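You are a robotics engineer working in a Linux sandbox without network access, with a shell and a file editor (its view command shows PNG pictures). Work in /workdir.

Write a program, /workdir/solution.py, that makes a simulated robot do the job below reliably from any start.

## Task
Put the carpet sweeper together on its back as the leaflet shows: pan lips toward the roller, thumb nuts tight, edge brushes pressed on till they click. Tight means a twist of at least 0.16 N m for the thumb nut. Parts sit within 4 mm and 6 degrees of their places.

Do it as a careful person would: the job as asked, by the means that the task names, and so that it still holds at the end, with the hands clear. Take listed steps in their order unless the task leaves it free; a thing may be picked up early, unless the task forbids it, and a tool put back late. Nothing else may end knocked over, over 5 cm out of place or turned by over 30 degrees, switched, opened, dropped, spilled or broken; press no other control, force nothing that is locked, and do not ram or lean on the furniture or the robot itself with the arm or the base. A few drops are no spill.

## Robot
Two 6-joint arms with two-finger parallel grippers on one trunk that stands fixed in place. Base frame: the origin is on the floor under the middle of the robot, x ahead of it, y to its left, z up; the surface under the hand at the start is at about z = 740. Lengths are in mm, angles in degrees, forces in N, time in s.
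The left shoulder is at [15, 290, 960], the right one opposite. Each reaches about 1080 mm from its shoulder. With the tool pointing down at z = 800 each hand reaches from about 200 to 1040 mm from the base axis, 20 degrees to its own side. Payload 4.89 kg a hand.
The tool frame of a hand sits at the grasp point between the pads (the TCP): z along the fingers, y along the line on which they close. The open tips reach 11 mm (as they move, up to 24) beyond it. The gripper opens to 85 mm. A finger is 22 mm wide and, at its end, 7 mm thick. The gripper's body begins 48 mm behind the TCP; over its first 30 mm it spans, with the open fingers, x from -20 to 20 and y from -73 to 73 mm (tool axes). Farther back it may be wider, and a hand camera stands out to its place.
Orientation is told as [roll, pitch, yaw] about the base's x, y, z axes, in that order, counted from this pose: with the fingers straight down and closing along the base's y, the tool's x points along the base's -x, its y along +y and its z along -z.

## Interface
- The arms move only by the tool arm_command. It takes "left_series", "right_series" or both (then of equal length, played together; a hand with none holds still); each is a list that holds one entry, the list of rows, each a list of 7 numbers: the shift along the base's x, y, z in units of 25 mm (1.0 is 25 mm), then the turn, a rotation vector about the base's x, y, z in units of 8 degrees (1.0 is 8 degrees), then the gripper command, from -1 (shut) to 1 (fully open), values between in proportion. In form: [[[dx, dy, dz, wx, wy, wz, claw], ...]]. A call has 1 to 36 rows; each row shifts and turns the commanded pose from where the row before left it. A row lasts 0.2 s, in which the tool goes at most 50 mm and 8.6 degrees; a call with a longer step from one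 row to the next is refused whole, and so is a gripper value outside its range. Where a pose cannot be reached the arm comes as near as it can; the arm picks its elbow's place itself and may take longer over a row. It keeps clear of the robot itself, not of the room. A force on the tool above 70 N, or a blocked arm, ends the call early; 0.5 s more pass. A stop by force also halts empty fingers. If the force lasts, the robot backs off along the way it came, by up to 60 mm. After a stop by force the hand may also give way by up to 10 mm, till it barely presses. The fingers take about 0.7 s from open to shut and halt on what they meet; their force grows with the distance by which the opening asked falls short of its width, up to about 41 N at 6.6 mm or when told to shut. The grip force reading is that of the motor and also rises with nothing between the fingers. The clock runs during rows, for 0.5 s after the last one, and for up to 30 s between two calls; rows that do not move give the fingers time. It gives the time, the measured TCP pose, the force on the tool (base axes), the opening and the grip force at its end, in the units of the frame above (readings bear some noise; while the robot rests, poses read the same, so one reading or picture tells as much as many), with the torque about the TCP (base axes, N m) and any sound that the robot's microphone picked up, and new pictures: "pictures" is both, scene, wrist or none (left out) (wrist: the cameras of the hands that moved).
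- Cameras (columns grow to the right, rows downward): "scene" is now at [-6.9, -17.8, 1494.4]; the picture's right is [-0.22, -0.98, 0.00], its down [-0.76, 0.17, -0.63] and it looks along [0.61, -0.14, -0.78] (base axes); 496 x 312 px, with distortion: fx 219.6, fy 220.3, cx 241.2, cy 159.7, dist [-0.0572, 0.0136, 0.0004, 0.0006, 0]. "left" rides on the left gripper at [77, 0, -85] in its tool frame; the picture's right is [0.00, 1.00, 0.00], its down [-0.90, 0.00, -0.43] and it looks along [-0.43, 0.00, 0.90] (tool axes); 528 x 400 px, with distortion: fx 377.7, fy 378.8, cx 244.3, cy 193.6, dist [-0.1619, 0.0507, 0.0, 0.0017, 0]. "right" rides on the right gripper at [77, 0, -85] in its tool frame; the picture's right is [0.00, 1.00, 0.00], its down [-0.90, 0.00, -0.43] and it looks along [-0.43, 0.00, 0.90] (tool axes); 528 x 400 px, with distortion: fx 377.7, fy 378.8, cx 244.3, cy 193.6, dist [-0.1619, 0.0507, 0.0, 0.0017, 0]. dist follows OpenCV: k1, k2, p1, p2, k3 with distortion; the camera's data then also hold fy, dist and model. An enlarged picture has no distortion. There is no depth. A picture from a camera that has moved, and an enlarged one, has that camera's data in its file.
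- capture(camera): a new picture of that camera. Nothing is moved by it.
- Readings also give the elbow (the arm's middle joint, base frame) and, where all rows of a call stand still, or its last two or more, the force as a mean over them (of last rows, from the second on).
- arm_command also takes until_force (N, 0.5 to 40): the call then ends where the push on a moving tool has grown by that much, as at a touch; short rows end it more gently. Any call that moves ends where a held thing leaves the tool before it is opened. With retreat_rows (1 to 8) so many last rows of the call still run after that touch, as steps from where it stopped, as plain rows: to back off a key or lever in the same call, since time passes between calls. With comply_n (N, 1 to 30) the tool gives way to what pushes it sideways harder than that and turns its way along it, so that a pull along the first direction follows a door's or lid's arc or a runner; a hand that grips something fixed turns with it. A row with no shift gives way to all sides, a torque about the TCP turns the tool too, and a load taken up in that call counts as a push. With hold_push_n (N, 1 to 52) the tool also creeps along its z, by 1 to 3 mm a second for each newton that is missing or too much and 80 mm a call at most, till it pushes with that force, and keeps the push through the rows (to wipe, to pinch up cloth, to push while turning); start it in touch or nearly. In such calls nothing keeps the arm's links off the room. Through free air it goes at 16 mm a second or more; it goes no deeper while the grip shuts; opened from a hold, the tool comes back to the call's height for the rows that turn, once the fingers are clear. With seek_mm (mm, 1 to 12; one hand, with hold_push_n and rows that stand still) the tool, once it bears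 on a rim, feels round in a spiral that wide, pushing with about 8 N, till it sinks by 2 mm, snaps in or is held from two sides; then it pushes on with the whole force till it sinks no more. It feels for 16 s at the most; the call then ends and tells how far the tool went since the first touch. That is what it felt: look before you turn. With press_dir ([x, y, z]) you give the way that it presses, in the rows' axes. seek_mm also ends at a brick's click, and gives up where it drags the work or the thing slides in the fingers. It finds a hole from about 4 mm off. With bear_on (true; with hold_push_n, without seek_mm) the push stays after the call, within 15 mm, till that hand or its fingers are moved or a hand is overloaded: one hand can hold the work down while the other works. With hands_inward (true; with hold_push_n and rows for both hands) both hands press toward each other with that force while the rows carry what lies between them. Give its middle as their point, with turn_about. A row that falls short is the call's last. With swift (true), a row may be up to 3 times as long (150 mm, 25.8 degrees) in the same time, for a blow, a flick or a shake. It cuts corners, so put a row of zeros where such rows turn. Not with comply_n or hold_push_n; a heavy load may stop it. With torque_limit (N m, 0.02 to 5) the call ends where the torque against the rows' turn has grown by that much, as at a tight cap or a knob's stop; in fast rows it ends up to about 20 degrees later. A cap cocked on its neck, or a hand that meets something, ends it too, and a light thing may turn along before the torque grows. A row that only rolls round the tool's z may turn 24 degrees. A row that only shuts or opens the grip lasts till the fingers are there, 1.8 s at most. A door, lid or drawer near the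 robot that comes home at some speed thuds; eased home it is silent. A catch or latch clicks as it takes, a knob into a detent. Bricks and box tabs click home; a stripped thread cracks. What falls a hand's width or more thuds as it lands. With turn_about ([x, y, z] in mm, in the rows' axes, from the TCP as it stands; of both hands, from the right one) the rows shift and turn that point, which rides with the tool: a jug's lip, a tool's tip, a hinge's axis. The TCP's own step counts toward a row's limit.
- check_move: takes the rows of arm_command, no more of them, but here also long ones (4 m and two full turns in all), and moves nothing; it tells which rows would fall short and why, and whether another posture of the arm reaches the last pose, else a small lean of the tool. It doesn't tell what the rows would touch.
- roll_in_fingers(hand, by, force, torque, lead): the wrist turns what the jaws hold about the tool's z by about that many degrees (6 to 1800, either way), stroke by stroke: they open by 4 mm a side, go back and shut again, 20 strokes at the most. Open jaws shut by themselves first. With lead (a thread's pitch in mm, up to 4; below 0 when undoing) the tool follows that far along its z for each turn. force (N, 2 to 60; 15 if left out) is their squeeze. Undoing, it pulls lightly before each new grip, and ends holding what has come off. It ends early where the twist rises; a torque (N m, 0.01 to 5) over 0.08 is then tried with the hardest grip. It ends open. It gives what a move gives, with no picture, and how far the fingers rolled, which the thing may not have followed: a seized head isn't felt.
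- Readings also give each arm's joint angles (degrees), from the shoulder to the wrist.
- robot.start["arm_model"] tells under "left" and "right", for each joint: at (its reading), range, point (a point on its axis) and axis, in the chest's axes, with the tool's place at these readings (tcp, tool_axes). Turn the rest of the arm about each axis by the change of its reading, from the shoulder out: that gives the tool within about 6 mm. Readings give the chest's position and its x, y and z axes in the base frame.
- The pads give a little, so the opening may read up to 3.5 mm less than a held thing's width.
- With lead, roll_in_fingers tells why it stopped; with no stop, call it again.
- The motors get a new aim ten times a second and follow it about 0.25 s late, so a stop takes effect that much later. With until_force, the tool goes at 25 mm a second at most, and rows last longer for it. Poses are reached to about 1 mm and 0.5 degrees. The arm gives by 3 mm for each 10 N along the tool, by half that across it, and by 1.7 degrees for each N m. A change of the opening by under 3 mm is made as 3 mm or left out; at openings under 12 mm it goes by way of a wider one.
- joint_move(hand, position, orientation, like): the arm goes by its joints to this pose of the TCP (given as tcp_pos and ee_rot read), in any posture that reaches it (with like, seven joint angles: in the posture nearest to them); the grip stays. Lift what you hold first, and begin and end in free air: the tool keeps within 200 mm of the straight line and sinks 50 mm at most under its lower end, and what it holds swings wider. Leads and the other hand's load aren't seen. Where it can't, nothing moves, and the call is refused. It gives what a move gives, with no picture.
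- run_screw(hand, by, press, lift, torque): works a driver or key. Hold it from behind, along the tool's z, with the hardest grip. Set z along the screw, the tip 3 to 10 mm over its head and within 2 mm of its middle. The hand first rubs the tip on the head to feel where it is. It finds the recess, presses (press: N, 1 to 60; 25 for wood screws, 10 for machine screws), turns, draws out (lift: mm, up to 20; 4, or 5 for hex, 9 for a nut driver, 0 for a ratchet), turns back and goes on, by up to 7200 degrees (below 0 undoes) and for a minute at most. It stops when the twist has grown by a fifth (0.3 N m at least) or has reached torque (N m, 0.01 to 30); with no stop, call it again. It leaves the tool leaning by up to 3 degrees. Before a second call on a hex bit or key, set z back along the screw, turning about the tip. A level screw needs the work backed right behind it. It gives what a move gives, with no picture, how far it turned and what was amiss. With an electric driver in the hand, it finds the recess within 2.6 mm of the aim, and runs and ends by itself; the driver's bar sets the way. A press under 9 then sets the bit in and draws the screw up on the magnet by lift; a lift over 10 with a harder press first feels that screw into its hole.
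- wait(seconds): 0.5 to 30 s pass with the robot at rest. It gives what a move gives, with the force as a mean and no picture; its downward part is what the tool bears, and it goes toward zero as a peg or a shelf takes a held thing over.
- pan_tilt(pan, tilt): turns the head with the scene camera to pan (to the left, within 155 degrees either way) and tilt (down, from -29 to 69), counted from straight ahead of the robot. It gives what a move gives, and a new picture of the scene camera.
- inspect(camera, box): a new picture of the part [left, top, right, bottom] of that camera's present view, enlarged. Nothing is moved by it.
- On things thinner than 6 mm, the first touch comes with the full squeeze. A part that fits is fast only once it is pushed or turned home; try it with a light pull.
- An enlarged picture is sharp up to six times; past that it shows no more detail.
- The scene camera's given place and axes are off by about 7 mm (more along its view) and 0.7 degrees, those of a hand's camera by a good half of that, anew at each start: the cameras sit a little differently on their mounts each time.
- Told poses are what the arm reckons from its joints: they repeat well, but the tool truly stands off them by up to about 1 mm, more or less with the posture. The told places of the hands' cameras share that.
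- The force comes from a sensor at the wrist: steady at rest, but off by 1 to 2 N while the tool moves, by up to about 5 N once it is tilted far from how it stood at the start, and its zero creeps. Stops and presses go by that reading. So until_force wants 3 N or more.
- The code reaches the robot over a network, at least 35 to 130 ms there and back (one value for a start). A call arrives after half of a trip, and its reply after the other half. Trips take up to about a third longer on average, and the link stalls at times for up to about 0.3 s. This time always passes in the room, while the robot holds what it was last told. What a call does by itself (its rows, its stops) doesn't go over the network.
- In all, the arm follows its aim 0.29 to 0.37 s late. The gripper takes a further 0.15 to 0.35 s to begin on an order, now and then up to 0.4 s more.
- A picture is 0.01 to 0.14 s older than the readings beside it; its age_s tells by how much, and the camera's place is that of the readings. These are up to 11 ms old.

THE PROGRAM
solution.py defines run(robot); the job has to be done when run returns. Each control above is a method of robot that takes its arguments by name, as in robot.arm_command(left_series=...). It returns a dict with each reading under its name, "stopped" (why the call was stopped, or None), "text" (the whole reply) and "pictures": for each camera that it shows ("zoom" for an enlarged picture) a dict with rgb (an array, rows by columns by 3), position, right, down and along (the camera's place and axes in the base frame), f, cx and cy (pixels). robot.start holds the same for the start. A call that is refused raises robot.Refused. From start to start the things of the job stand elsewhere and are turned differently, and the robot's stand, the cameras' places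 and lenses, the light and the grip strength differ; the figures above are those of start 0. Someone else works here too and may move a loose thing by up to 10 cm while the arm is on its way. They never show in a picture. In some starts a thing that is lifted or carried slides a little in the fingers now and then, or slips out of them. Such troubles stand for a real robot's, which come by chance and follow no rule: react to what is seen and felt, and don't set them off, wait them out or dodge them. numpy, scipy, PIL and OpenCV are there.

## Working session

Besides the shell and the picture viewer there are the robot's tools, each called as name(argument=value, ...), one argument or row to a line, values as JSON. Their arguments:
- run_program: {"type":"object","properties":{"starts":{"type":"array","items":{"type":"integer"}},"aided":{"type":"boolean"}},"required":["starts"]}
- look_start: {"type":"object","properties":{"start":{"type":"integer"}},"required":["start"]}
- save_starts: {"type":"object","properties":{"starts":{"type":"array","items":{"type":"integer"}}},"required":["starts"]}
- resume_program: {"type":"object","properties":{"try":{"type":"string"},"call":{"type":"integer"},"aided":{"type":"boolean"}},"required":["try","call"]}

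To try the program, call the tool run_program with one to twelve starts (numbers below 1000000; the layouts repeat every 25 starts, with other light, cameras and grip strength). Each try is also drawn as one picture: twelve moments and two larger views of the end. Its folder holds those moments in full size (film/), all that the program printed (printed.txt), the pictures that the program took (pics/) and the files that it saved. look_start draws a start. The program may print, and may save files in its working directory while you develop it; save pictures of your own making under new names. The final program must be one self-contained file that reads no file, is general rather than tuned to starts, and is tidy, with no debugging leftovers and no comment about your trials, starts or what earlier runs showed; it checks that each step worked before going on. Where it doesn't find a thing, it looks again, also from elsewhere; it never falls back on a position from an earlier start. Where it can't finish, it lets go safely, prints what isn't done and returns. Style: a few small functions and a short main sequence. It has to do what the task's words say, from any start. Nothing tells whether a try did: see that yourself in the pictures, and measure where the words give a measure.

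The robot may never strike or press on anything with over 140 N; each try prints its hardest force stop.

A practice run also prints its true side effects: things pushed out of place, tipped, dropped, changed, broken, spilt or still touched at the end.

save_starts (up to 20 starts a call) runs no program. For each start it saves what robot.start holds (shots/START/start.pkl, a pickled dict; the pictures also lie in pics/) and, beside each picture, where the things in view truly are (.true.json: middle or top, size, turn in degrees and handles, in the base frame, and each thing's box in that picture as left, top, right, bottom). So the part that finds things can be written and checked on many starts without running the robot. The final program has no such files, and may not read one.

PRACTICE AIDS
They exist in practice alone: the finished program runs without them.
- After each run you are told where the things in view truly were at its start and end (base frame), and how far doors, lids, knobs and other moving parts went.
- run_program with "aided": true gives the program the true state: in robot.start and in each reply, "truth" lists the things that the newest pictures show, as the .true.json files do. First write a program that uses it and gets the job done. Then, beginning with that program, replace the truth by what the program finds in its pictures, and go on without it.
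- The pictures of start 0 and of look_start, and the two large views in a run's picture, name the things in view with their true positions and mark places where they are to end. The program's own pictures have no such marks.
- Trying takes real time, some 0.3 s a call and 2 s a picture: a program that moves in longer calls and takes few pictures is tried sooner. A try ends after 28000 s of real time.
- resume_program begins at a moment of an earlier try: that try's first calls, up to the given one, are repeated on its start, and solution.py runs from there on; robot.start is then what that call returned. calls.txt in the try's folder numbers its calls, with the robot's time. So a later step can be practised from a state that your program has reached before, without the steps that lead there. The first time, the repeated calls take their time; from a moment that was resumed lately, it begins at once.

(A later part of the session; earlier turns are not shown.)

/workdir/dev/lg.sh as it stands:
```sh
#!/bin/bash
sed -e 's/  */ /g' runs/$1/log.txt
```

```bash
cd /workdir; dev/lg.sh 024_start8 | grep -v -e refine -e MISHAP -e '\* r touch' -e examine -e AIM | sed -e 's/^[0-9/]* //' | cut -c1-120
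```

```text
TRY -40 2 -1.00 4.03 touch [-149.1 -191.4 -20.8] 43.90 err[0.5 0.4 -3.6] tilt76
pressed [-149.8 -191.3 -21.1] err[0.5 0.4 -3.6] tilt76
grip 36 [-146.1 -191.5 -20.1] 36.40 [-3.4 1.9 8] 
grip 30 [-144 -191.3 -19.4] 30.80 [-7.3 1.1 11.5] err[1.5 0.5 -2.6] tilt82
grip 24 [-141.6 -191.8 -16.3] 24.40 [-6 0.8 10.1] 
grip 18 [-139.8 -191.5 -13.5] 16.80 [-15.6 0.3 17] 
lifted 3.20
err[-0.2 1.2 35.3] tilt3
TRY -40 3 -1.00 0.28 touch [-164.4 -186.5 -20.7] 44.50 err[0.9 0.3 -3.6] tilt76
pressed [-164.1 -186.5 -21.1] err[0.9 0.3 -3.6] tilt76
grip 36 [-160.5 -186.4 -20.2] 36.40 [-0.5 -0.6 5.1] 
grip 30 [-158 -186.1 -19.4] 30.40 [-3.8 0.1 8.7] err[0.9 0.3 -3.6] tilt76
grip 24 [-155.6 -186.3 -17] 26.00 [-5.9 1.6 11.7] 
* r the held thing left the tool [-151.6 -186.5 -15.7 0 -0.1 -90.2] w 17.20 F [-1.1 0.5 1.3]
TRY -40 4 -1.00 6.43 touch [-157.6 -188 -19.2] 44.50 err[0.1 0.3 -0.6] tilt90
pressed [-157.4 -187.9 -19.4] err[0.1 0.3 -3.6] tilt77
grip 36 [-153.5 -188.2 -19.4] 36.80 [2 0 5.6] 
grip 30 [-150.8 -188.2 -18.8] 30.00 [1 0 5.5] err[2.1 0.6 -3.6] tilt76
grip 24 [-148.8 -187.6 -16.9] 26.40 [-4.5 0.3 7.8] 
* r the held thing left the tool [-144.5 -188 -16 0.5 -0.1 -88] w 18.50 F [-1.9 -0.1 4.9]
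TRY -50 1 -1.00 5.74 touch [-146.2 -177.9 -21.2] 44.50 err[0.1 0.5 -0.6] tilt90
pressed [-146.1 -178 -21.2] err[0.1 0.5 -0.6] tilt90
grip 36 [-142.4 -177.7 -19.8] 34.80 [-0.5 -0.2 7.8] 
grip 30 [-140.3 -177.6 -18.4] 31.20 [-5.8 0.1 13.4] err[0.1 0.5 -1.6] tilt87
grip 24 [-138.1 -177.9 -16.7] 24.40 [-8.9 0.9 13.3] 
* r the held thing left the tool [-134.7 -177.2 -15.8 -0.2 0 -86.8] w 16.00 F [-1.8 -0.1 2.8]
TRY -50 2.50 -1.00 5.80 touch [-140.3 -175.7 -20.5] 43.90 err[0.7 0.5 -3.6] tilt76
pressed [-140.2 -175.7 -20.8] err[0.7 0.5 -3.6] tilt76
grip 36 [-137 -176.1 -20.1] 36.40 [0.7 0.5 5.2] 
grip 30 [-134.5 -176 -19.4] 30.40 [-2.7 0.4 8.6] err[1.6 0.7 -3.6] tilt76
grip 24 [-132.6 -176.4 -16.8] 26.00 [-8.2 2.8 11.3] 
grip 18 [-132.5 -175.2 -13.9] 20.80 [-17.4 4.4 15.1] 
lifted 2.90
err[-0.9 1.3 25.3] tilt2
TRY -50 3.50 1.00 85.88 touch [-131.6 -176.7 -21.2] 43.90 err[-1.5 0.4 -15.6] tilt0
pressed [-131.6 -176.7 -21.2] err[-1.5 0.4 -15.6] tilt0
grip 36 [-135.5 -177 -20.3] 36.40 [0.5 -0.3 8.2] 
grip 30 [-137.5 -176.7 -19.5] 28.90 [1.8 -0.4 10] err[-1.5 0.4 -15.6] tilt0
grip 24 [-140.9 -176.7 -19.1] 22.80 [0.5 1.2 6.2] 
grip 18 [-144.5 -176.9 -18.9] 16.40 [1.1 0.3 3.8] 
lifted 2.90
err[0.4 -0.2 8.2] tilt0
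Traceback (most recent call last):
File "solution.py", line 1485, in run
try: _run(Spy(robot))
~~~~^^^^^^^^^^^^
File "solution.py", line 1527, in _run
~~^^^
IndexError: list index out of range
```

```bash
cd /workdir; ls dev dev/src; cat dev/build.sh; cat dev/opt.py; cat dev/hook.py; wc -l dev/src/*
```

```text
dev:
arm0.py
base.py
build.sh
c1.py
c2.py
cal.pkl
cal3.py
collect.py
data.py
dims.py
e2.pkl
e2.py
ev.py
f.sh
fit3.npy
fitdims.py
geo.py
hook.py
ih.py
lg.sh
m.py
m2.py
m3.py
m4.py
m5.py
mkopt.py
mkres.py
mont.py
mont0.png
mont1.png
opt.py
recal.py
res.py
shellmove.py
smoke.py
sol.py
src
src_v1
src_v2
src_v3
src_v4
sub.py
sv.py
t.py
t10.py
t11.py
t12.py
t13.py
t14.py
t15.py
t16.py
t17.py
t2.py
t3.py
t5.py
t6.py
t7.py
t8.py
t9.py
t_cal.py
truthframe.py
v.png
v2.png
vw.py
x1.py
x_map.py

dev/src:
10_base.py
20_view.py
30_hand.py
40_shell.py
50_parts.py
60_bench.py
70_plan.py
80_handle.py
#!/bin/bash
# build.sh [extra files]: solution.py = src + extras ; dev/sol.py = src
cd /workdir; cat dev/src/*.py > dev/sol.py; cat dev/src/*.py "$@" > solution.py; python3 -m py_compile solution.py
OPT.update({'screw': False, 'go_on': True, 'limit': 800, 'per_part': 450, 'by_start': {549.5: {'kinds': ['roller', 'strip'], 'drops': {'wiper strip': 2}, 'minshare': 0.2}, 563.0: {'kinds': ['roller', 'strip'], 'drops': {'wiper strip': 2}, 'minshare': 0.2}, 595.6: {'kinds': ['roller', 'strip'], 'drops': {'wiper strip': 2}, 'minshare': 0.2}, 536.3: {'kinds': ['roller', 'strip'], 'drops': {'wiper strip': 2}, 'minshare': 0.2}, 525.2: {'kinds': ['wheel'], 'drops': {'wheel': [(0, 152, -8, 25), (26, 332, 15, 45), (30, 262, 15, -45)]}}, 630.5: {'kinds': ['wheel'], 'drops': {'wheel': [(0, 152, -8, 25), (26, 332, 15, 45), (30, 262, 15, -45)]}}, 555.8: {'kinds': ['wheel'], 'drops': {'wheel': 1}}, 489.5: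 {'kinds': ['cover'], 'drops': {'axle cover': 2}, 'minshare': 0.1}, 540.9: {'kinds': ['cover'], 'drops': {'axle cover': 2}, 'minshare': 0.1}, 545.7: {'kinds': ['pan'], 'drops': {'dust pan': 3}, 'minshare': 0.2}, 454.9: {'kinds': ['pan'], 'drops': {'dust pan': 3}, 'minshare': 0.2}, 624.7: {'kinds': ['cover', 'brush'], 'count': {'edge brush': 4}, 'drops': {'edge brush': [(0, 146, -10), (-78, 146, -10), (-150, -299, -5, 40)]}}}})


# ---- dev hooks
import pickle as _pickle, time as _time, traceback as _tb, os as _os, re as _re
np.set_printoptions(precision=1, suppress=True, linewidth=200)
_T0=_time.time(); _LAST={'t':0,'n':0,'bench':None}; _LOG=open('log.txt','w'); OPT=dict(screw=True,kinds=None)
def DUMP(name, obj): _pickle.dump(obj, open(name+'.pkl','wb'))
def _fmt(o):
    if isinstance(o,np.ndarray): return '['+' '.join(f'{v:.1f}'.rstrip('0').rstrip('.').replace('-0','0') if abs(v)<0.05 else f'{v:.1f}'.rstrip('0').rstrip('.') for v in (numbers(o) if o.shape==(4,4) else o.ravel()))+']'
    if isinstance(o,(Kind,)): return o.name
    if isinstance(o,Hand): return o.side
    if isinstance(o,Plan): return f'Plan({o.cost:.0f},{_fmt(o.hand)},{o.kind.name},part{_fmt(o.part)},grasp{_fmt(o.grasp)},seat{_fmt(o.seat)})'
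    if isinstance(o,View): return f'v{o.n}'
    if isinstance(o,Bench): return ''
    if isinstance(o,(list,tuple)): return '('+','.join(_fmt(x) for x in o)+')'
    if isinstance(o,float): return f'{o:.2f}'
    return str(o)
def LOG(*a): print(f"{_LAST['t']:.0f}/{_LAST.get('c',0)}",*[_fmt(x) for x in a],file=_LOG,flush=True)
class Timeout(BaseException): pass
class Spy:
    def __init__(s,r): s.r=r; s.start=r.start; s.Refused=r.Refused
    def __getattr__(s,n):
        f=getattr(s.r,n)
        def g(**k):
            if _LAST['t']>OPT.get('limit',9e9): raise Timeout()
            o=f(**k); _LAST['reply']=o; _LAST['c']=_LAST.get('c',0)+1
            if 't' in o:
                _LAST['t']=o['t']
                extra=[_re.sub(r'stopped in row \d+ \(\w+ hand\): ','',l.split('; the commanded pose')[0]).replace('the force on the tool changed by as much as was asked','touch') for l in o['text'].split('\n') if l and not l.startswith(('left_','right_','chest','head','t:','left joints','right joints','truth','stops so far','hardest press'))]
                if extra or OPT.get('all') or 'hold_push_n' in k:
                    side=k.get('hand') or ('left' if 'left_series' in k else 'right'); b=_LAST['bench']
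                    LOG('      *',side[0],' | '.join(extra)[:400],inv(b.hands[side].frame)@pose(*o[side+'_tcp_pos'],*o[side+'_ee_rot']) if b else '','w',o[side+'_grip_width'],'F',np.array(o[side+'_wrist_force']))
            return o
        return g
_view0=Hand.view
def _view(self,picture):
    v=_view0(self,picture); _LAST['n']+=1; v.n=_LAST['n']; _os.makedirs('views',exist_ok=True)
    DUMP(f'views/{v.n}',dict(picture=picture,frame=self.frame,mount=self.mount,wood=self.wood,measured=self.measured(),width=self.width(),truth=_LAST['reply'].get('truth'),side=self.side)); _LAST['hand']=self; return v
Hand.view=_view
_TN={'wheel':'sweeper wheel','fallen wheel':'sweeper wheel','wiper strip lying flat':'wiper strip'}
def TRUTH(kind,P):
    T=[t for t in (_LAST['reply'].get('truth') or []) if t['name']==_TN.get(kind.name,kind.name)]
    if T and P is not None:
        F=inv(_LAST['hand'].frame); t=min(T,key=lambda t:norm(apply(F,t['centre'])-P[:3,3])); d=P[:3,3]-apply(F,t['centre'])
        return f"err{_fmt(d)} tilt{t['tilt']}" if norm(d)<60 else ''
    return ''
def _wrap(name,after):
    f=globals()[name]
    def g(*a,**k):
        r=f(*a,**k); after(r,*a,**k); return r
    globals()[name]=g
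_FS=[]
def _fs(r,*a):
    _FS.append(r)
    if len(_FS)==5: LOG('  fit_shell',max(_FS,key=first),*[f'{x[0]:.2f}' for x in _FS]); _FS.clear()
_wrap('fit_shell',_fs)
_wrap('refine',lambda r,k,v,g,f: LOG('      refine',k,v,len(g),*[f'{m:.2f}' for m,p in sorted(r,key=first)[:3]]) if g else None)
_wrap('examine',lambda r,b,k,p,rough: LOG('   examine',b.hand,f"v{_LAST['n']}",p,rough[:3,3],'->',r,TRUTH(k,r[0] if r else rough)))
_wrap('seen_at',lambda r,h,k,s: LOG('  seen_at',f"v{_LAST['n']}",r,TRUTH(k,r if r is not None else s)))
_wrap('next_plan',lambda r,*a: LOG(' plan',r))
_wrap('take',lambda r,b,p: LOG('  took',p.kind,'w',p.hand.width()))
_wrap('pose_in_hand',lambda r,h,k,held: LOG('  in_hand',f"v{_LAST['n']}",numbers(r)-numbers(held),'' if k in (WIPER,ROLLER,BRUSH) else TRUTH(k,h.pose()@r)))
_wrap('insert',lambda r,h,k,s,held: LOG('  insert',r,(h.pose()@held)[:3,3]-s[:3,3]))
for _n in ('set_down','screw_on','press_on','hand_over','touch','ease_home'): _wrap(_n,lambda r,*a,_n=_n: LOG('  '+_n,r))
_wrap('fit_part',lambda r,b,k,s: LOG('DONE',k,s[:3,3]))
_M0=Mishap.__init__
def _M(self,*a):
    _M0(self,*a); h=_LAST['bench'].hand; LOG('  MISHAP',a[0][:60],h,h.pose(),'w',h.width()); _LAST['mishaps']=_LAST.get('mishaps',0)+1
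Mishap.__init__=_M
_br=bring
def bring(bench,plan,seat):
    drops=OPT.get('drop',{}).get(plan.kind.name)
    if drops and plan.seat is not None:
        share=drops.pop(0)
        if share is not None:
            pick_up(bench,plan); hand=plan.hand
            if isinstance(share,(tuple,list)):
                hand.travel(pose(*share)@plan.grasp@pose(yaw=-numbers(plan.grasp)[5])); hand.grip(hand.width()+15); hand.move(pose(z=50)@hand.pose()); LOG('  DROPPED on purpose',plan.kind,share); raise Mishap('test drop')
            a,b=numbers(hand.pose()),numbers(plan.seat@plan.grasp); a[2]=b[2]=TRAVEL_HEIGHT; share=_RNG.uniform(OPT.get('minshare',-.4),1)*share
            if share>0: hand.move(pose(*a),pose(*a+(b-a)*min(.8,share/norm((b-a)[:2]))))
            else: hand.move(hand.pose()@pose(pitch=_RNG.uniform(-8,8)))
            hand.grip(hand.width()+15); hand.grip(0); LOG('  DROPPED on purpose',plan.kind,float(share)); raise Mishap('test drop')
    return _br(bench,plan,seat)
_ins=insert
def insert(hand,kind,seat,held):
    off=OPT.get('off',{}).get(kind.name)
    if off:
        d=np.array(off)*_RNG.choice([-1,1],2)*_RNG.uniform(.6,1,2); LOG('  OFFSET on purpose',d); seat=pose(*d)@seat
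    return _ins(hand,kind,seat,held)
_mv=Hand.move
def _move(self,*t,**k):
    r=_mv(self,*t,**k); e=self.pose()[:3,3]-t[-1][:3,3]
    if r and norm(e)>2.5 and 'hold_push_n' not in k: LOG('      AIM off',self,e,'F',self.read('wrist_force'))
    return r
Hand.move=_move
_fp=fit_part
def fit_part(bench,kind,seat):
    try: _fp(bench,kind,seat)
    except Exception as e:
        LOG('FAILED',e if isinstance(e,Failed) else _tb.format_exc())
        if not OPT.get('go_on'): raise
        print('FAILED',kind.name)
_B0=Bench.__init__
class _Keep(list):
    def clear(s): pass
def _B(self,*a): _B0(self,*a); _LAST['bench']=self
Bench.__init__=_B
_S0=Bench.survey
def _S(self,kinds):
    _S0(self,kinds)
    for k in kinds:
        if k in LEAFLET and not k.seats: self.loose[k]=_Keep(self.loose[k])
    for k in kinds: LOG('  survey',f"v{_LAST['n']}",k,*[f'{_fmt(np.round(p[:3,3]))}t{tilt(p):.0f}' for p in self.loose[k]])
Bench.survey=_S
_run=run
def run(robot):
    global screw_on, _RNG
    _RNG=np.random.default_rng(int(_time.time()*1000))
    OPT.update(OPT.get('by_start',{}).get(round(robot.start['left_tcp_pos'][0],1),{}))
    if OPT['screw'] is not True:
        _so=screw_on
        def screw_on(b,nut,seat):
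            if OPT['screw']=='flipped' and _re.search('tilt1[0-9][0-9]',TRUTH(NUT,nut)) and not _LAST.get('flipped'): _LAST['flipped']=1; LOG('FLIPPED NUT'); _so(b,nut,seat)
    for k in LEAFLET:
        if OPT['kinds'] and k.name.split()[-1] not in OPT['kinds']: k.seats=[]
        k.seats=k.seats[:OPT.get('count',{}).get(k.name,9)]
    try: _run(Spy(robot))
    except Timeout: LOG('TIMEOUT'); print('TIMEOUT')
    except Exception as e: LOG(_tb.format_exc()); print('EXC',repr(e)[:200])
    b=_LAST['bench']; print('fitted',sum(map(len,b.fitted.values())) if b else 0,'mishaps',_LAST.get('mishaps',0),'real',round(_time.time()-_T0))

_fr=fit_part
def fit_part(bench,kind,seat):
    if kind.name in OPT.get('drops',{}): n=OPT['drops'][kind.name]; OPT['drop']={kind.name:[100]*n if isinstance(n,int) else n[:1]}; isinstance(n,list) and n and n.pop(0)
    _LAST['deadline']=_LAST['t']+OPT.get('per_part',9e9)
    try: _fr(bench,kind,seat)
    except Skip:
        LOG('FAILED gave up',kind); print('GAVE UP',kind.name); _LAST['deadline']=9e9
        for h in bench.hands.values(): come_free(h)
class Skip(BaseException): pass
_ha=handiest
def handiest(*a):
    if _LAST['t']>_LAST['deadline']: raise Skip()
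    return _ha(*a)

_fsh=follow_shell
def follow_shell(b):
    f=b.hand.frame; _fe=fit_edges; got=[]
    def spy(*a): r=_fe(*a); got.append(r); return r
    globals()['fit_edges']=spy
    try: _fsh(b)
    finally: globals()['fit_edges']=_fe
    LOG('  follow_shell',f"v{_LAST['n']}",got[0][0],float(got[0][1]),'applied',inv(f)@b.hand.frame)
_dr=drag_out
def drag_out(b,k,p):
    LOG('  drag_out',k,p); _dr(b,k,p)
  114 dev/src/10_base.py
  170 dev/src/20_view.py
  154 dev/src/30_hand.py
   99 dev/src/40_shell.py
  265 dev/src/50_parts.py
  133 dev/src/60_bench.py
  114 dev/src/70_plan.py
  309 dev/src/80_handle.py
 1358 total
```

```bash
cd /workdir; cat dev/src/10* dev/src/20* dev/src/30*
```

```text
"""Puts the carpet sweeper together, step by step as its leaflet shows.

Poses are 4 x 4 matrices in the shell's frame: the origin is in the middle of its upper rim, x points
to the wiper's side, y to the left and z up. Lengths are in mm, angles in degrees. A hand's pose is that
of its TCP: the fingers point along -z and close along y, and the camera sits on the -x side.
"""
from contextlib import suppress
from dataclasses import dataclass
from itertools import product
from operator import itemgetter

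import cv2
import numpy as np
from numpy.linalg import inv, norm
from scipy.ndimage import map_coordinates
from scipy.optimize import least_squares
from scipy.spatial import cKDTree
from scipy.spatial.transform import Rotation

RIM_OVER_FLOOR = 793.0
BOARD, TABLE = -44.0, -53.0
TRAVEL_HEIGHT = 90.0
SIDES = {"left": 1, "right": -1}
first = itemgetter(0)


class Failed(Exception):
    """A step that cannot be finished."""


class Mishap(Exception):
    """Something went wrong with a step, and it has to be tried again."""


# ---------------------------------------------------------------- geometry

def pose(x=0, y=0, z=0, roll=0, pitch=0, yaw=0):
    matrix = np.eye(4)
    matrix[:3, :3] = Rotation.from_euler("xyz", [roll, pitch, yaw], degrees=True).as_matrix()
    matrix[:3, 3] = x, y, z
    return matrix


def numbers(matrix):
    """The six numbers of a pose."""
    return np.r_[matrix[:3, 3], Rotation.from_matrix(matrix[:3, :3]).as_euler("xyz", degrees=True)]


def apply(matrix, points):
    return np.asarray(points, float) @ matrix[:3, :3].T + matrix[:3, 3]


def unit(vectors):
    return vectors / np.maximum(norm(vectors, axis=-1, keepdims=True), 1e-9)


def wrap(angle, period=360):
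    return (angle + period / 2) % period - period / 2


def bearing(vector):
    return np.degrees(np.arctan2(vector[1], vector[0]))


def tilt(placed):
    return np.degrees(np.arccos(np.clip(placed[2, 2], -1, 1)))


def apart(one, other):
    """Distance between two poses as seen from above."""
    return norm(one[:2, 3] - other[:2, 3])


def block(xs, ys, zs):
    return np.array(list(product(xs, ys, zs)), float)


def ring(radius, height, count=32):
    turn = np.linspace(0, 2 * np.pi, count, endpoint=False)
    return np.c_[radius * np.cos(turn), radius * np.sin(turn), np.full(count, float(height))]


def lathe(*profile):
    """Corners of a round body about z, from (radius, height) pairs."""
    return np.vstack([ring(radius, height) for radius, height in profile])


def loop(corners):
    return np.stack([corners, np.roll(corners, -1, 0)], 1)


def rectangle(x0, x1, y0, y1, z):
    return loop(np.array([[x0, y0, z], [x1, y0, z], [x1, y1, z], [x0, y1, z]], float))


def mirrored(segments):
    return np.vstack([np.array(segments, float) * [sx, sy, 1] for sx, sy in product((1, -1), repeat=2)])


def dots(segments, spacing):
    """Points spread evenly along segments, each with its segment's direction."""
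    along = segments[:, 1] - segments[:, 0]
    ends = np.r_[0, np.cumsum(norm(along, axis=1))]
    at = np.arange(spacing / 2, ends[-1], spacing)
    which = np.searchsorted(ends, at) - 1
    direction = unit(along[which])
    return segments[which, 0] + direction * (at - ends[which])[:, None], direction


def tip_reach(opening):
    """How far the finger tips stand out past the TCP; they swing on 57.5 mm links."""
    return np.sqrt(57.5 ** 2 - (opening / 2 - 5.5) ** 2) - 33


# ---------------------------------------------------------------- pictures

WOOD = np.array([148.0, 122.0, 90.0])


def finger_bodies(opening):
    """Corners of the pads and links of both fingers, in the hand's frame."""
    gap, tip = opening / 2, -tip_reach(opening)
    pad = block((-11.5, 11.5), (gap - 0.3, gap + 8), (tip - 0.3, tip + 38))
    back = block((-9, 9), (gap, gap + 13.5), (tip + 5, tip + 38))
    link = np.vstack([block((-15, 15), (gap, gap + 16), (tip + 37,)), block((-20, 20), (2, 25), (50,))])
    knuckle = block((-9, 9), (gap + 5, gap + 34), (tip + 42, 50))
    return [body * [1, side, 1] for body in (pad, back, link, knuckle) for side in (1, -1)]


class View:
    """A picture with its camera's pose and lens."""

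    def __init__(self, picture, frame, mount=np.eye(4), wood=WOOD):
        self.rgb = np.asarray(picture["rgb"])
        self.told = np.eye(4)
        self.told[:3] = np.c_[picture["right"], picture["down"], picture["along"], picture["position"]]
        self.camera = inv(frame) @ self.told @ mount
        self.focal = np.array([picture["f"], picture.get("fy", picture["f"])])
        self.centre = np.array([picture["cx"], picture["cy"]])
        self.lens = np.array(picture.get("dist", np.zeros(5)), float)
        self.size = np.array(self.rgb.shape[1::-1])
        self.clear = np.ones(self.rgb.shape[:2], np.uint8)
        self.smooth = cv2.GaussianBlur(self.rgb.astype(np.float32), (0, 0), 0.8)
        self.slopes = np.dstack(np.gradient(cv2.GaussianBlur(np.sqrt(self.smooth), (0, 0), 2), axis=(1, 0)))
        red, green, blue = np.moveaxis(np.log((self.smooth + 3) / wood), -1, 0)
        self.redness, self.blueness, self.lightness = red - green, blue - green, green

    def pixels(self, seen):
        """Where points given in the camera's frame lie in the picture."""
        x, y = (np.clip(seen[..., i] / np.maximum(seen[..., 2], 1), -9, 9) for i in (0, 1))
        k1, k2, p1, p2, _ = self.lens
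        r2 = x * x + y * y
        scale = 1 + k1 * r2 + k2 * r2 * r2
        bent = [x * scale + 2 * p1 * x * y + p2 * (r2 + 2 * x * x), y * scale + p1 * (r2 + 2 * y * y) + 2 * p2 * x * y]
        return np.stack(bent, -1) * self.focal + self.centre

    def project(self, points):
        return self.pixels(apply(inv(self.camera), points))

    def on_level(self, pixels, height):
        """The points at that height which show at these pixels."""
        flat = (np.reshape(pixels, (-1, 1, 2)) - self.centre) / self.focal
        rays = np.c_[cv2.undistortPoints(flat, np.eye(3), self.lens)[:, 0], np.ones(len(flat))] @ self.camera[:3, :3].T
        return self.camera[:3, 3] + rays * (height - self.camera[2, 3]) / np.minimum(rays[:, 2:], -0.05)

    def fill(self, image, corners, value):
        cv2.fillConvexPoly(image, cv2.convexHull(np.round(self.project(corners) * 8).astype(np.int32)), value, shift=3)

    def index(self, pixels):
        column, row = np.moveaxis(np.clip(np.round(pixels), 0, self.size - 1).astype(int), -1, 0)
        return row, column

    def shows(self, pixels, margin=3):
        """Which of these pixels are inside the picture and not behind a finger."""
        inside = np.all((pixels >= margin) & (pixels < self.size - margin - 1), -1)
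        return inside & (self.clear[self.index(pixels)] > 0)


def sample(image, pixels):
    layers = np.atleast_3d(image)
    where = [pixels[..., 1], pixels[..., 0]]
    return np.stack([map_coordinates(layers[..., i], where, order=1, mode="nearest") for i in range(layers.shape[2])], -1)


def red(view):
    return (view.redness > 0.45) & (view.blueness > -0.3)


def yellow(view):
    return (view.blueness < -0.33) & (abs(view.redness - 0.2) < 0.45)


def orange(view):
    return yellow(view) & (view.redness > 0.2)


def brass(view):
    """Yellow, or so bright with glare that its colour is lost."""
    return yellow(view) | (view.smooth[..., 1] > 215) & (view.lightness > 0.35) & (view.blueness < 0.2)


def green(view):
    return (view.redness < -0.27) & (view.blueness < 0.1)


def blue(view):
    return (view.redness < -0.33) & (view.blueness > 0.4)


def neutral(view):
    return (abs(view.redness + 0.2) < 0.2) & (abs(view.blueness - 0.4) < 0.23)


def black(view):
    """In grades, since gloss breaks up the darkest patches and shadows join on to the lighter ones."""
    return np.digitize(-view.lightness, (0.5, 0.85, 1.2)) * neutral(view)


def pale(view):
    return neutral(view) & (view.lightness > -0.45) & (view.blueness > 0.25)


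def cream(view):
    return (abs(view.redness + 0.2) < 0.12) & (abs(view.blueness - 0.3) < 0.2) & (view.lightness > -0.45)


def edge_scores(view, outline, poses):
    """How well an outline lies on the picture's edges in each of these poses."""
    points, directions = outline
    placed = inv(view.camera) @ poses
    at, ahead = (view.pixels(np.einsum("nij,mj->nmi", placed[:, :3, :3], some) + placed[:, None, :3, 3])
                 for some in (points, points + directions))
    along, shown = unit(ahead - at), view.shows(at)
    slope = view.slopes[view.index(at)]
    across = norm(slope[..., :3] * along[..., 1:] - slope[..., 3:] * along[..., :1], axis=-1)
    return (np.minimum(across, 0.2) * shown).sum(1) / np.maximum(shown.sum(1), 0.3 * len(points))


def find_edges(view, image, seen, ahead, reach):
    """For model points in the camera's frame: the strongest edge across each, its normal, and which were found."""
    at = view.pixels(seen)
    along = unit(view.pixels(ahead) - at)
    normal = along[:, ::-1] * [-1, 1]
    steps = np.linspace(-reach - 1, reach + 1, int(4 * reach) + 5)
    line = at[:, None] + normal[:, None] * steps[:, None]
    profile = sum(sample(image, line + along[:, None] * shift) for shift in (-1.5, 0, 1.5)) / 3
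    slope = norm(np.gradient(profile, steps, axis=1), axis=2)
    best = np.argmax(slope * np.exp(-0.5 * (steps / reach) ** 2), 1).clip(1, len(steps) - 2)
    before, peak, after = (slope[np.arange(len(at)), best + i] for i in (-1, 0, 1))
    offset = steps[best] + (steps[1] - steps[0]) * 0.5 * (before - after) / np.minimum(before + after - 2 * peak, -1e-6)
    found = (peak >= before) & (peak >= after) & (peak > 0.16)
    edge = at + normal * np.where(found, offset, 0)[:, None]
    return edge, normal, found & view.shows(edge), view.shows(at)


def fit_edges(views, to_cameras, outline, guess, spread, reaches):
    """Moves a model till its outline lies on the pictures' edges; gives its numbers and the share that fits.

    to_cameras(numbers) gives the model's pose in each camera, outline(view, that pose) its points and directions.
    """
    spread = np.asarray(spread, float)
    best = np.asarray(guess, float)
    images = [np.sqrt(view.smooth) for view in views]
    for reach in reaches:
        matches, shown = [], 0
        for view, image, placed in zip(views, images, to_cameras(best)):
            points, directions = outline(view, placed)
            edge, normal, found, visible = find_edges(
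                view, image, apply(placed, points), apply(placed, points + 0.2 * directions), reach)
            matches.append((points[found], edge[found], normal[found]))
            shown += visible.sum()

        def gaps(trial):
            return np.concatenate([((view.pixels(apply(placed, points)) - edge) * normal).sum(1)
                                   for view, placed, (points, edge, normal) in zip(views, to_cameras(trial), matches)])

        def cost(trial, scale=reach / 4):
            gap = gaps(trial) / scale
            return np.r_[np.sign(gap) * np.sqrt(np.log1p(gap ** 2)), trial / spread]

        best = least_squares(cost, best, x_scale=spread, max_nfev=8).x
    return best, np.sum(abs(gaps(best)) < reaches[-1] / 2) / max(shown, 20)


# ---------------------------------------------------------------- hands

class Hand:
    """One arm with its gripper and camera. Each keeps its own idea of where the shell is."""

    def __init__(self, robot, side, frame):
        self.robot, self.side, self.frame = robot, side, frame
        self.reply = robot.start
        self.mount, self.wood = np.eye(4), WOOD
        self.opening = 85.0
        self.aim = self.measured()
        self.parked = self.clicked = False

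    def read(self, name):
        return np.array(self.reply[f"{self.side}_{name}"], float)

    def measured(self):
        """The six numbers of its pose in the base frame, with the yaw counted the way that the wrist has turned."""
        (roll, pitch, yaw), joints = self.read("ee_rot"), self.read("joint angles")
        turned = SIDES[self.side] * (joints[-1] - joints[0])
        return np.r_[self.read("tcp_pos"), roll, pitch, turned + wrap(yaw - turned)]

    def pose(self):
        return inv(self.frame) @ pose(*self.measured())

    def width(self):
        return float(self.read("grip_width"))

    def base(self):
        return np.add(self.robot.start["arm_model"][self.side]["point"][0], self.robot.start["chest position"])

    def forearm_end(self, target):
        """How far out and up from the arm's base the forearm ends, with the hand in this pose."""
        placed = self.frame @ target
        wrist = apply(placed, [0, 0, 242]) - self.base()
        outward = np.array([*unit(wrist[:2]), 0])
        lean = np.arctan2(-placed[:3, 2] @ outward, placed[2, 2])
        radial = np.sqrt(max(wrist[:2] @ wrist[:2] - 133 ** 2, 0))
        return radial - 100 * np.cos(lean), wrist[2] - 100 * np.sin(lean)

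    def slack(self, target):
        """How much farther the arm could stretch than this pose needs."""
        return 817 - np.hypot(*self.forearm_end(target))

    def room(self, target):
        """How much nearer to the base of either arm the hand could come than this pose needs."""
        across = apply(self.frame @ target, [0, 0, 242]) - self.base() * [1, -1, 1]
        return min(self.forearm_end(target)[0] - 140 - 0.6 * tilt(target), norm(across[:2]) - 330)

    def command(self, rows, **options):
        """Runs rows of steps; True if a touch or the end of the arm's reach cut them short."""
        claw = float(np.clip(self.opening / 42.5 - 1, -1, 1))
        series = [[*map(float, row), claw] for row in rows]
        self.reply = self.robot.arm_command(**{f"{self.side}_series": [series]}, **options)
        self.clicked |= any(sound in self.reply["text"] for sound in ("snap", "click"))
        stopped, short = self.reply["stopped"], "out of reach" in self.reply["text"]
        if stopped or short or "hold_push_n" in options:
            self.aim = self.measured()
        if stopped and (not options or "left the tool" in stopped):
            raise Mishap(stopped)
        return bool(stopped) or short

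    def move(self, *targets, step=45.0, **options):
        """Goes through the poses in straight lines; False if it was cut short."""
        self.parked = False
        way = [self.aim]
        for target in targets:
            goal = numbers(self.frame @ target)
            change = goal - way[-1]
            count = int(np.ceil(max(norm(change[:3]) / step, abs(change[3:]).sum() / 8.4, 1)))
            way.extend(np.linspace(way[-1], goal, count + 1)[1:])
        way = np.array(way)
        turns = Rotation.from_euler("xyz", way[:, 3:], degrees=True)
        rows = np.c_[np.diff(way[:, :3], axis=0) / 25, (turns[1:] * turns[:-1].inv()).as_rotvec(degrees=True) / 8]
        for row in range(0, len(rows), 36):
            if self.command(rows[row:row + 36], **options):
                return False
        self.aim = way[-1]
        if not options:
            error = self.measured() - self.aim
            self.aim = self.aim + np.where(abs(error) > 3, error, 0.3 * error)
        return True

    def route(self, target):
        """The way to a pose over the top of everything, and round the leaflet that stands behind the shell."""
        here = self.pose()
        height = max(TRAVEL_HEIGHT, min(here[2, 3], target[2, 3]))
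        way = [here.copy(), target.copy()]
        for point in way:
            point[2, 3] = max(point[2, 3], height)
        if norm(here[:2, 3] - target[:2, 3]) > 120:
            way[1:1] = [pose(70 - point[0, 3]) @ point for point in way if point[0, 3] > 100]
        return *way, target

    def travel(self, target):
        if not self.move(*self.route(target)) and norm(self.pose()[:3, 3] - target[:3, 3]) > 12:
            raise Mishap("the arm does not reach")

    def feel(self, target, force=5, step=4):
        """Goes straight to a pose, gently; False if something is in the way."""
        for _ in range(5):
            before = self.pose()
            if self.move(target, step=step, until_force=force) or norm(self.pose()[:3, 3] - target[:3, 3]) < 2.5:
                return True
            if norm(self.pose()[:3, 3] - before[:3, 3]) < 1:
                break
        return False

    def visit(self, stand):
        """Goes to a place to look from, or as near as the arm reaches."""
        homeward = unit((apply(inv(self.frame), self.base()) - stand[:3, 3]) * [1, 1, 0])
        self.opening = 85
        too_far, too_near = max(0, 20 - self.slack(stand)), max(0, 120 - self.forearm_end(stand)[0])
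        self.move(*self.route(pose(*homeward * (1.15 * too_far - too_near)) @ stand))

    def grip(self, opening):
        self.opening = opening
        self.command([np.zeros(6)])
        return self.width()

    def roll(self, degrees, **options):
        """Turns what is between the jaws; True if the torque asked for stopped it."""
        self.reply = self.robot.roll_in_fingers(hand=self.side, by=degrees, **options)
        self.aim, self.opening = self.measured(), self.width()
        return "torque asked" in (self.reply["stopped"] or "")

    def park(self):
        if not self.parked:
            self.opening = 85
            self.travel(inv(self.frame) @ pose(340, 600 * SIDES[self.side], 1030))
            self.parked = True

    def view(self, picture):
        view = View(picture, self.frame, self.mount, self.wood)
        for body in finger_bodies(self.width()):
            view.fill(view.clear, apply(self.pose(), body), 0)
        return view

    def look(self):
        return self.view(self.robot.capture(camera=self.side)["pictures"][self.side])

    def zoom(self, points):
        """An enlarged picture that takes in these points."""
        lens = self.robot.start["pictures"][self.side]
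        whole = View(lens, np.eye(4))
        camera = inv(pose(*np.r_[self.robot.start[f"{self.side}_tcp_pos"], self.robot.start[f"{self.side}_ee_rot"]]))
        pixels = whole.pixels(apply(inv(self.pose() @ camera @ whole.told @ self.mount), points))
        low, high = pixels.min(0), pixels.max(0)
        half = whole.size / 2 * np.clip(np.max((high - low) / whole.size), 0.2, 0.98)
        middle = np.clip((low + high) / 2, half, whole.size - half)
        box = [int(value) for value in (*(middle - half), *(middle + half))]
        return self.view(self.robot.inspect(camera=self.side, box=box)["pictures"]["zoom"])
```

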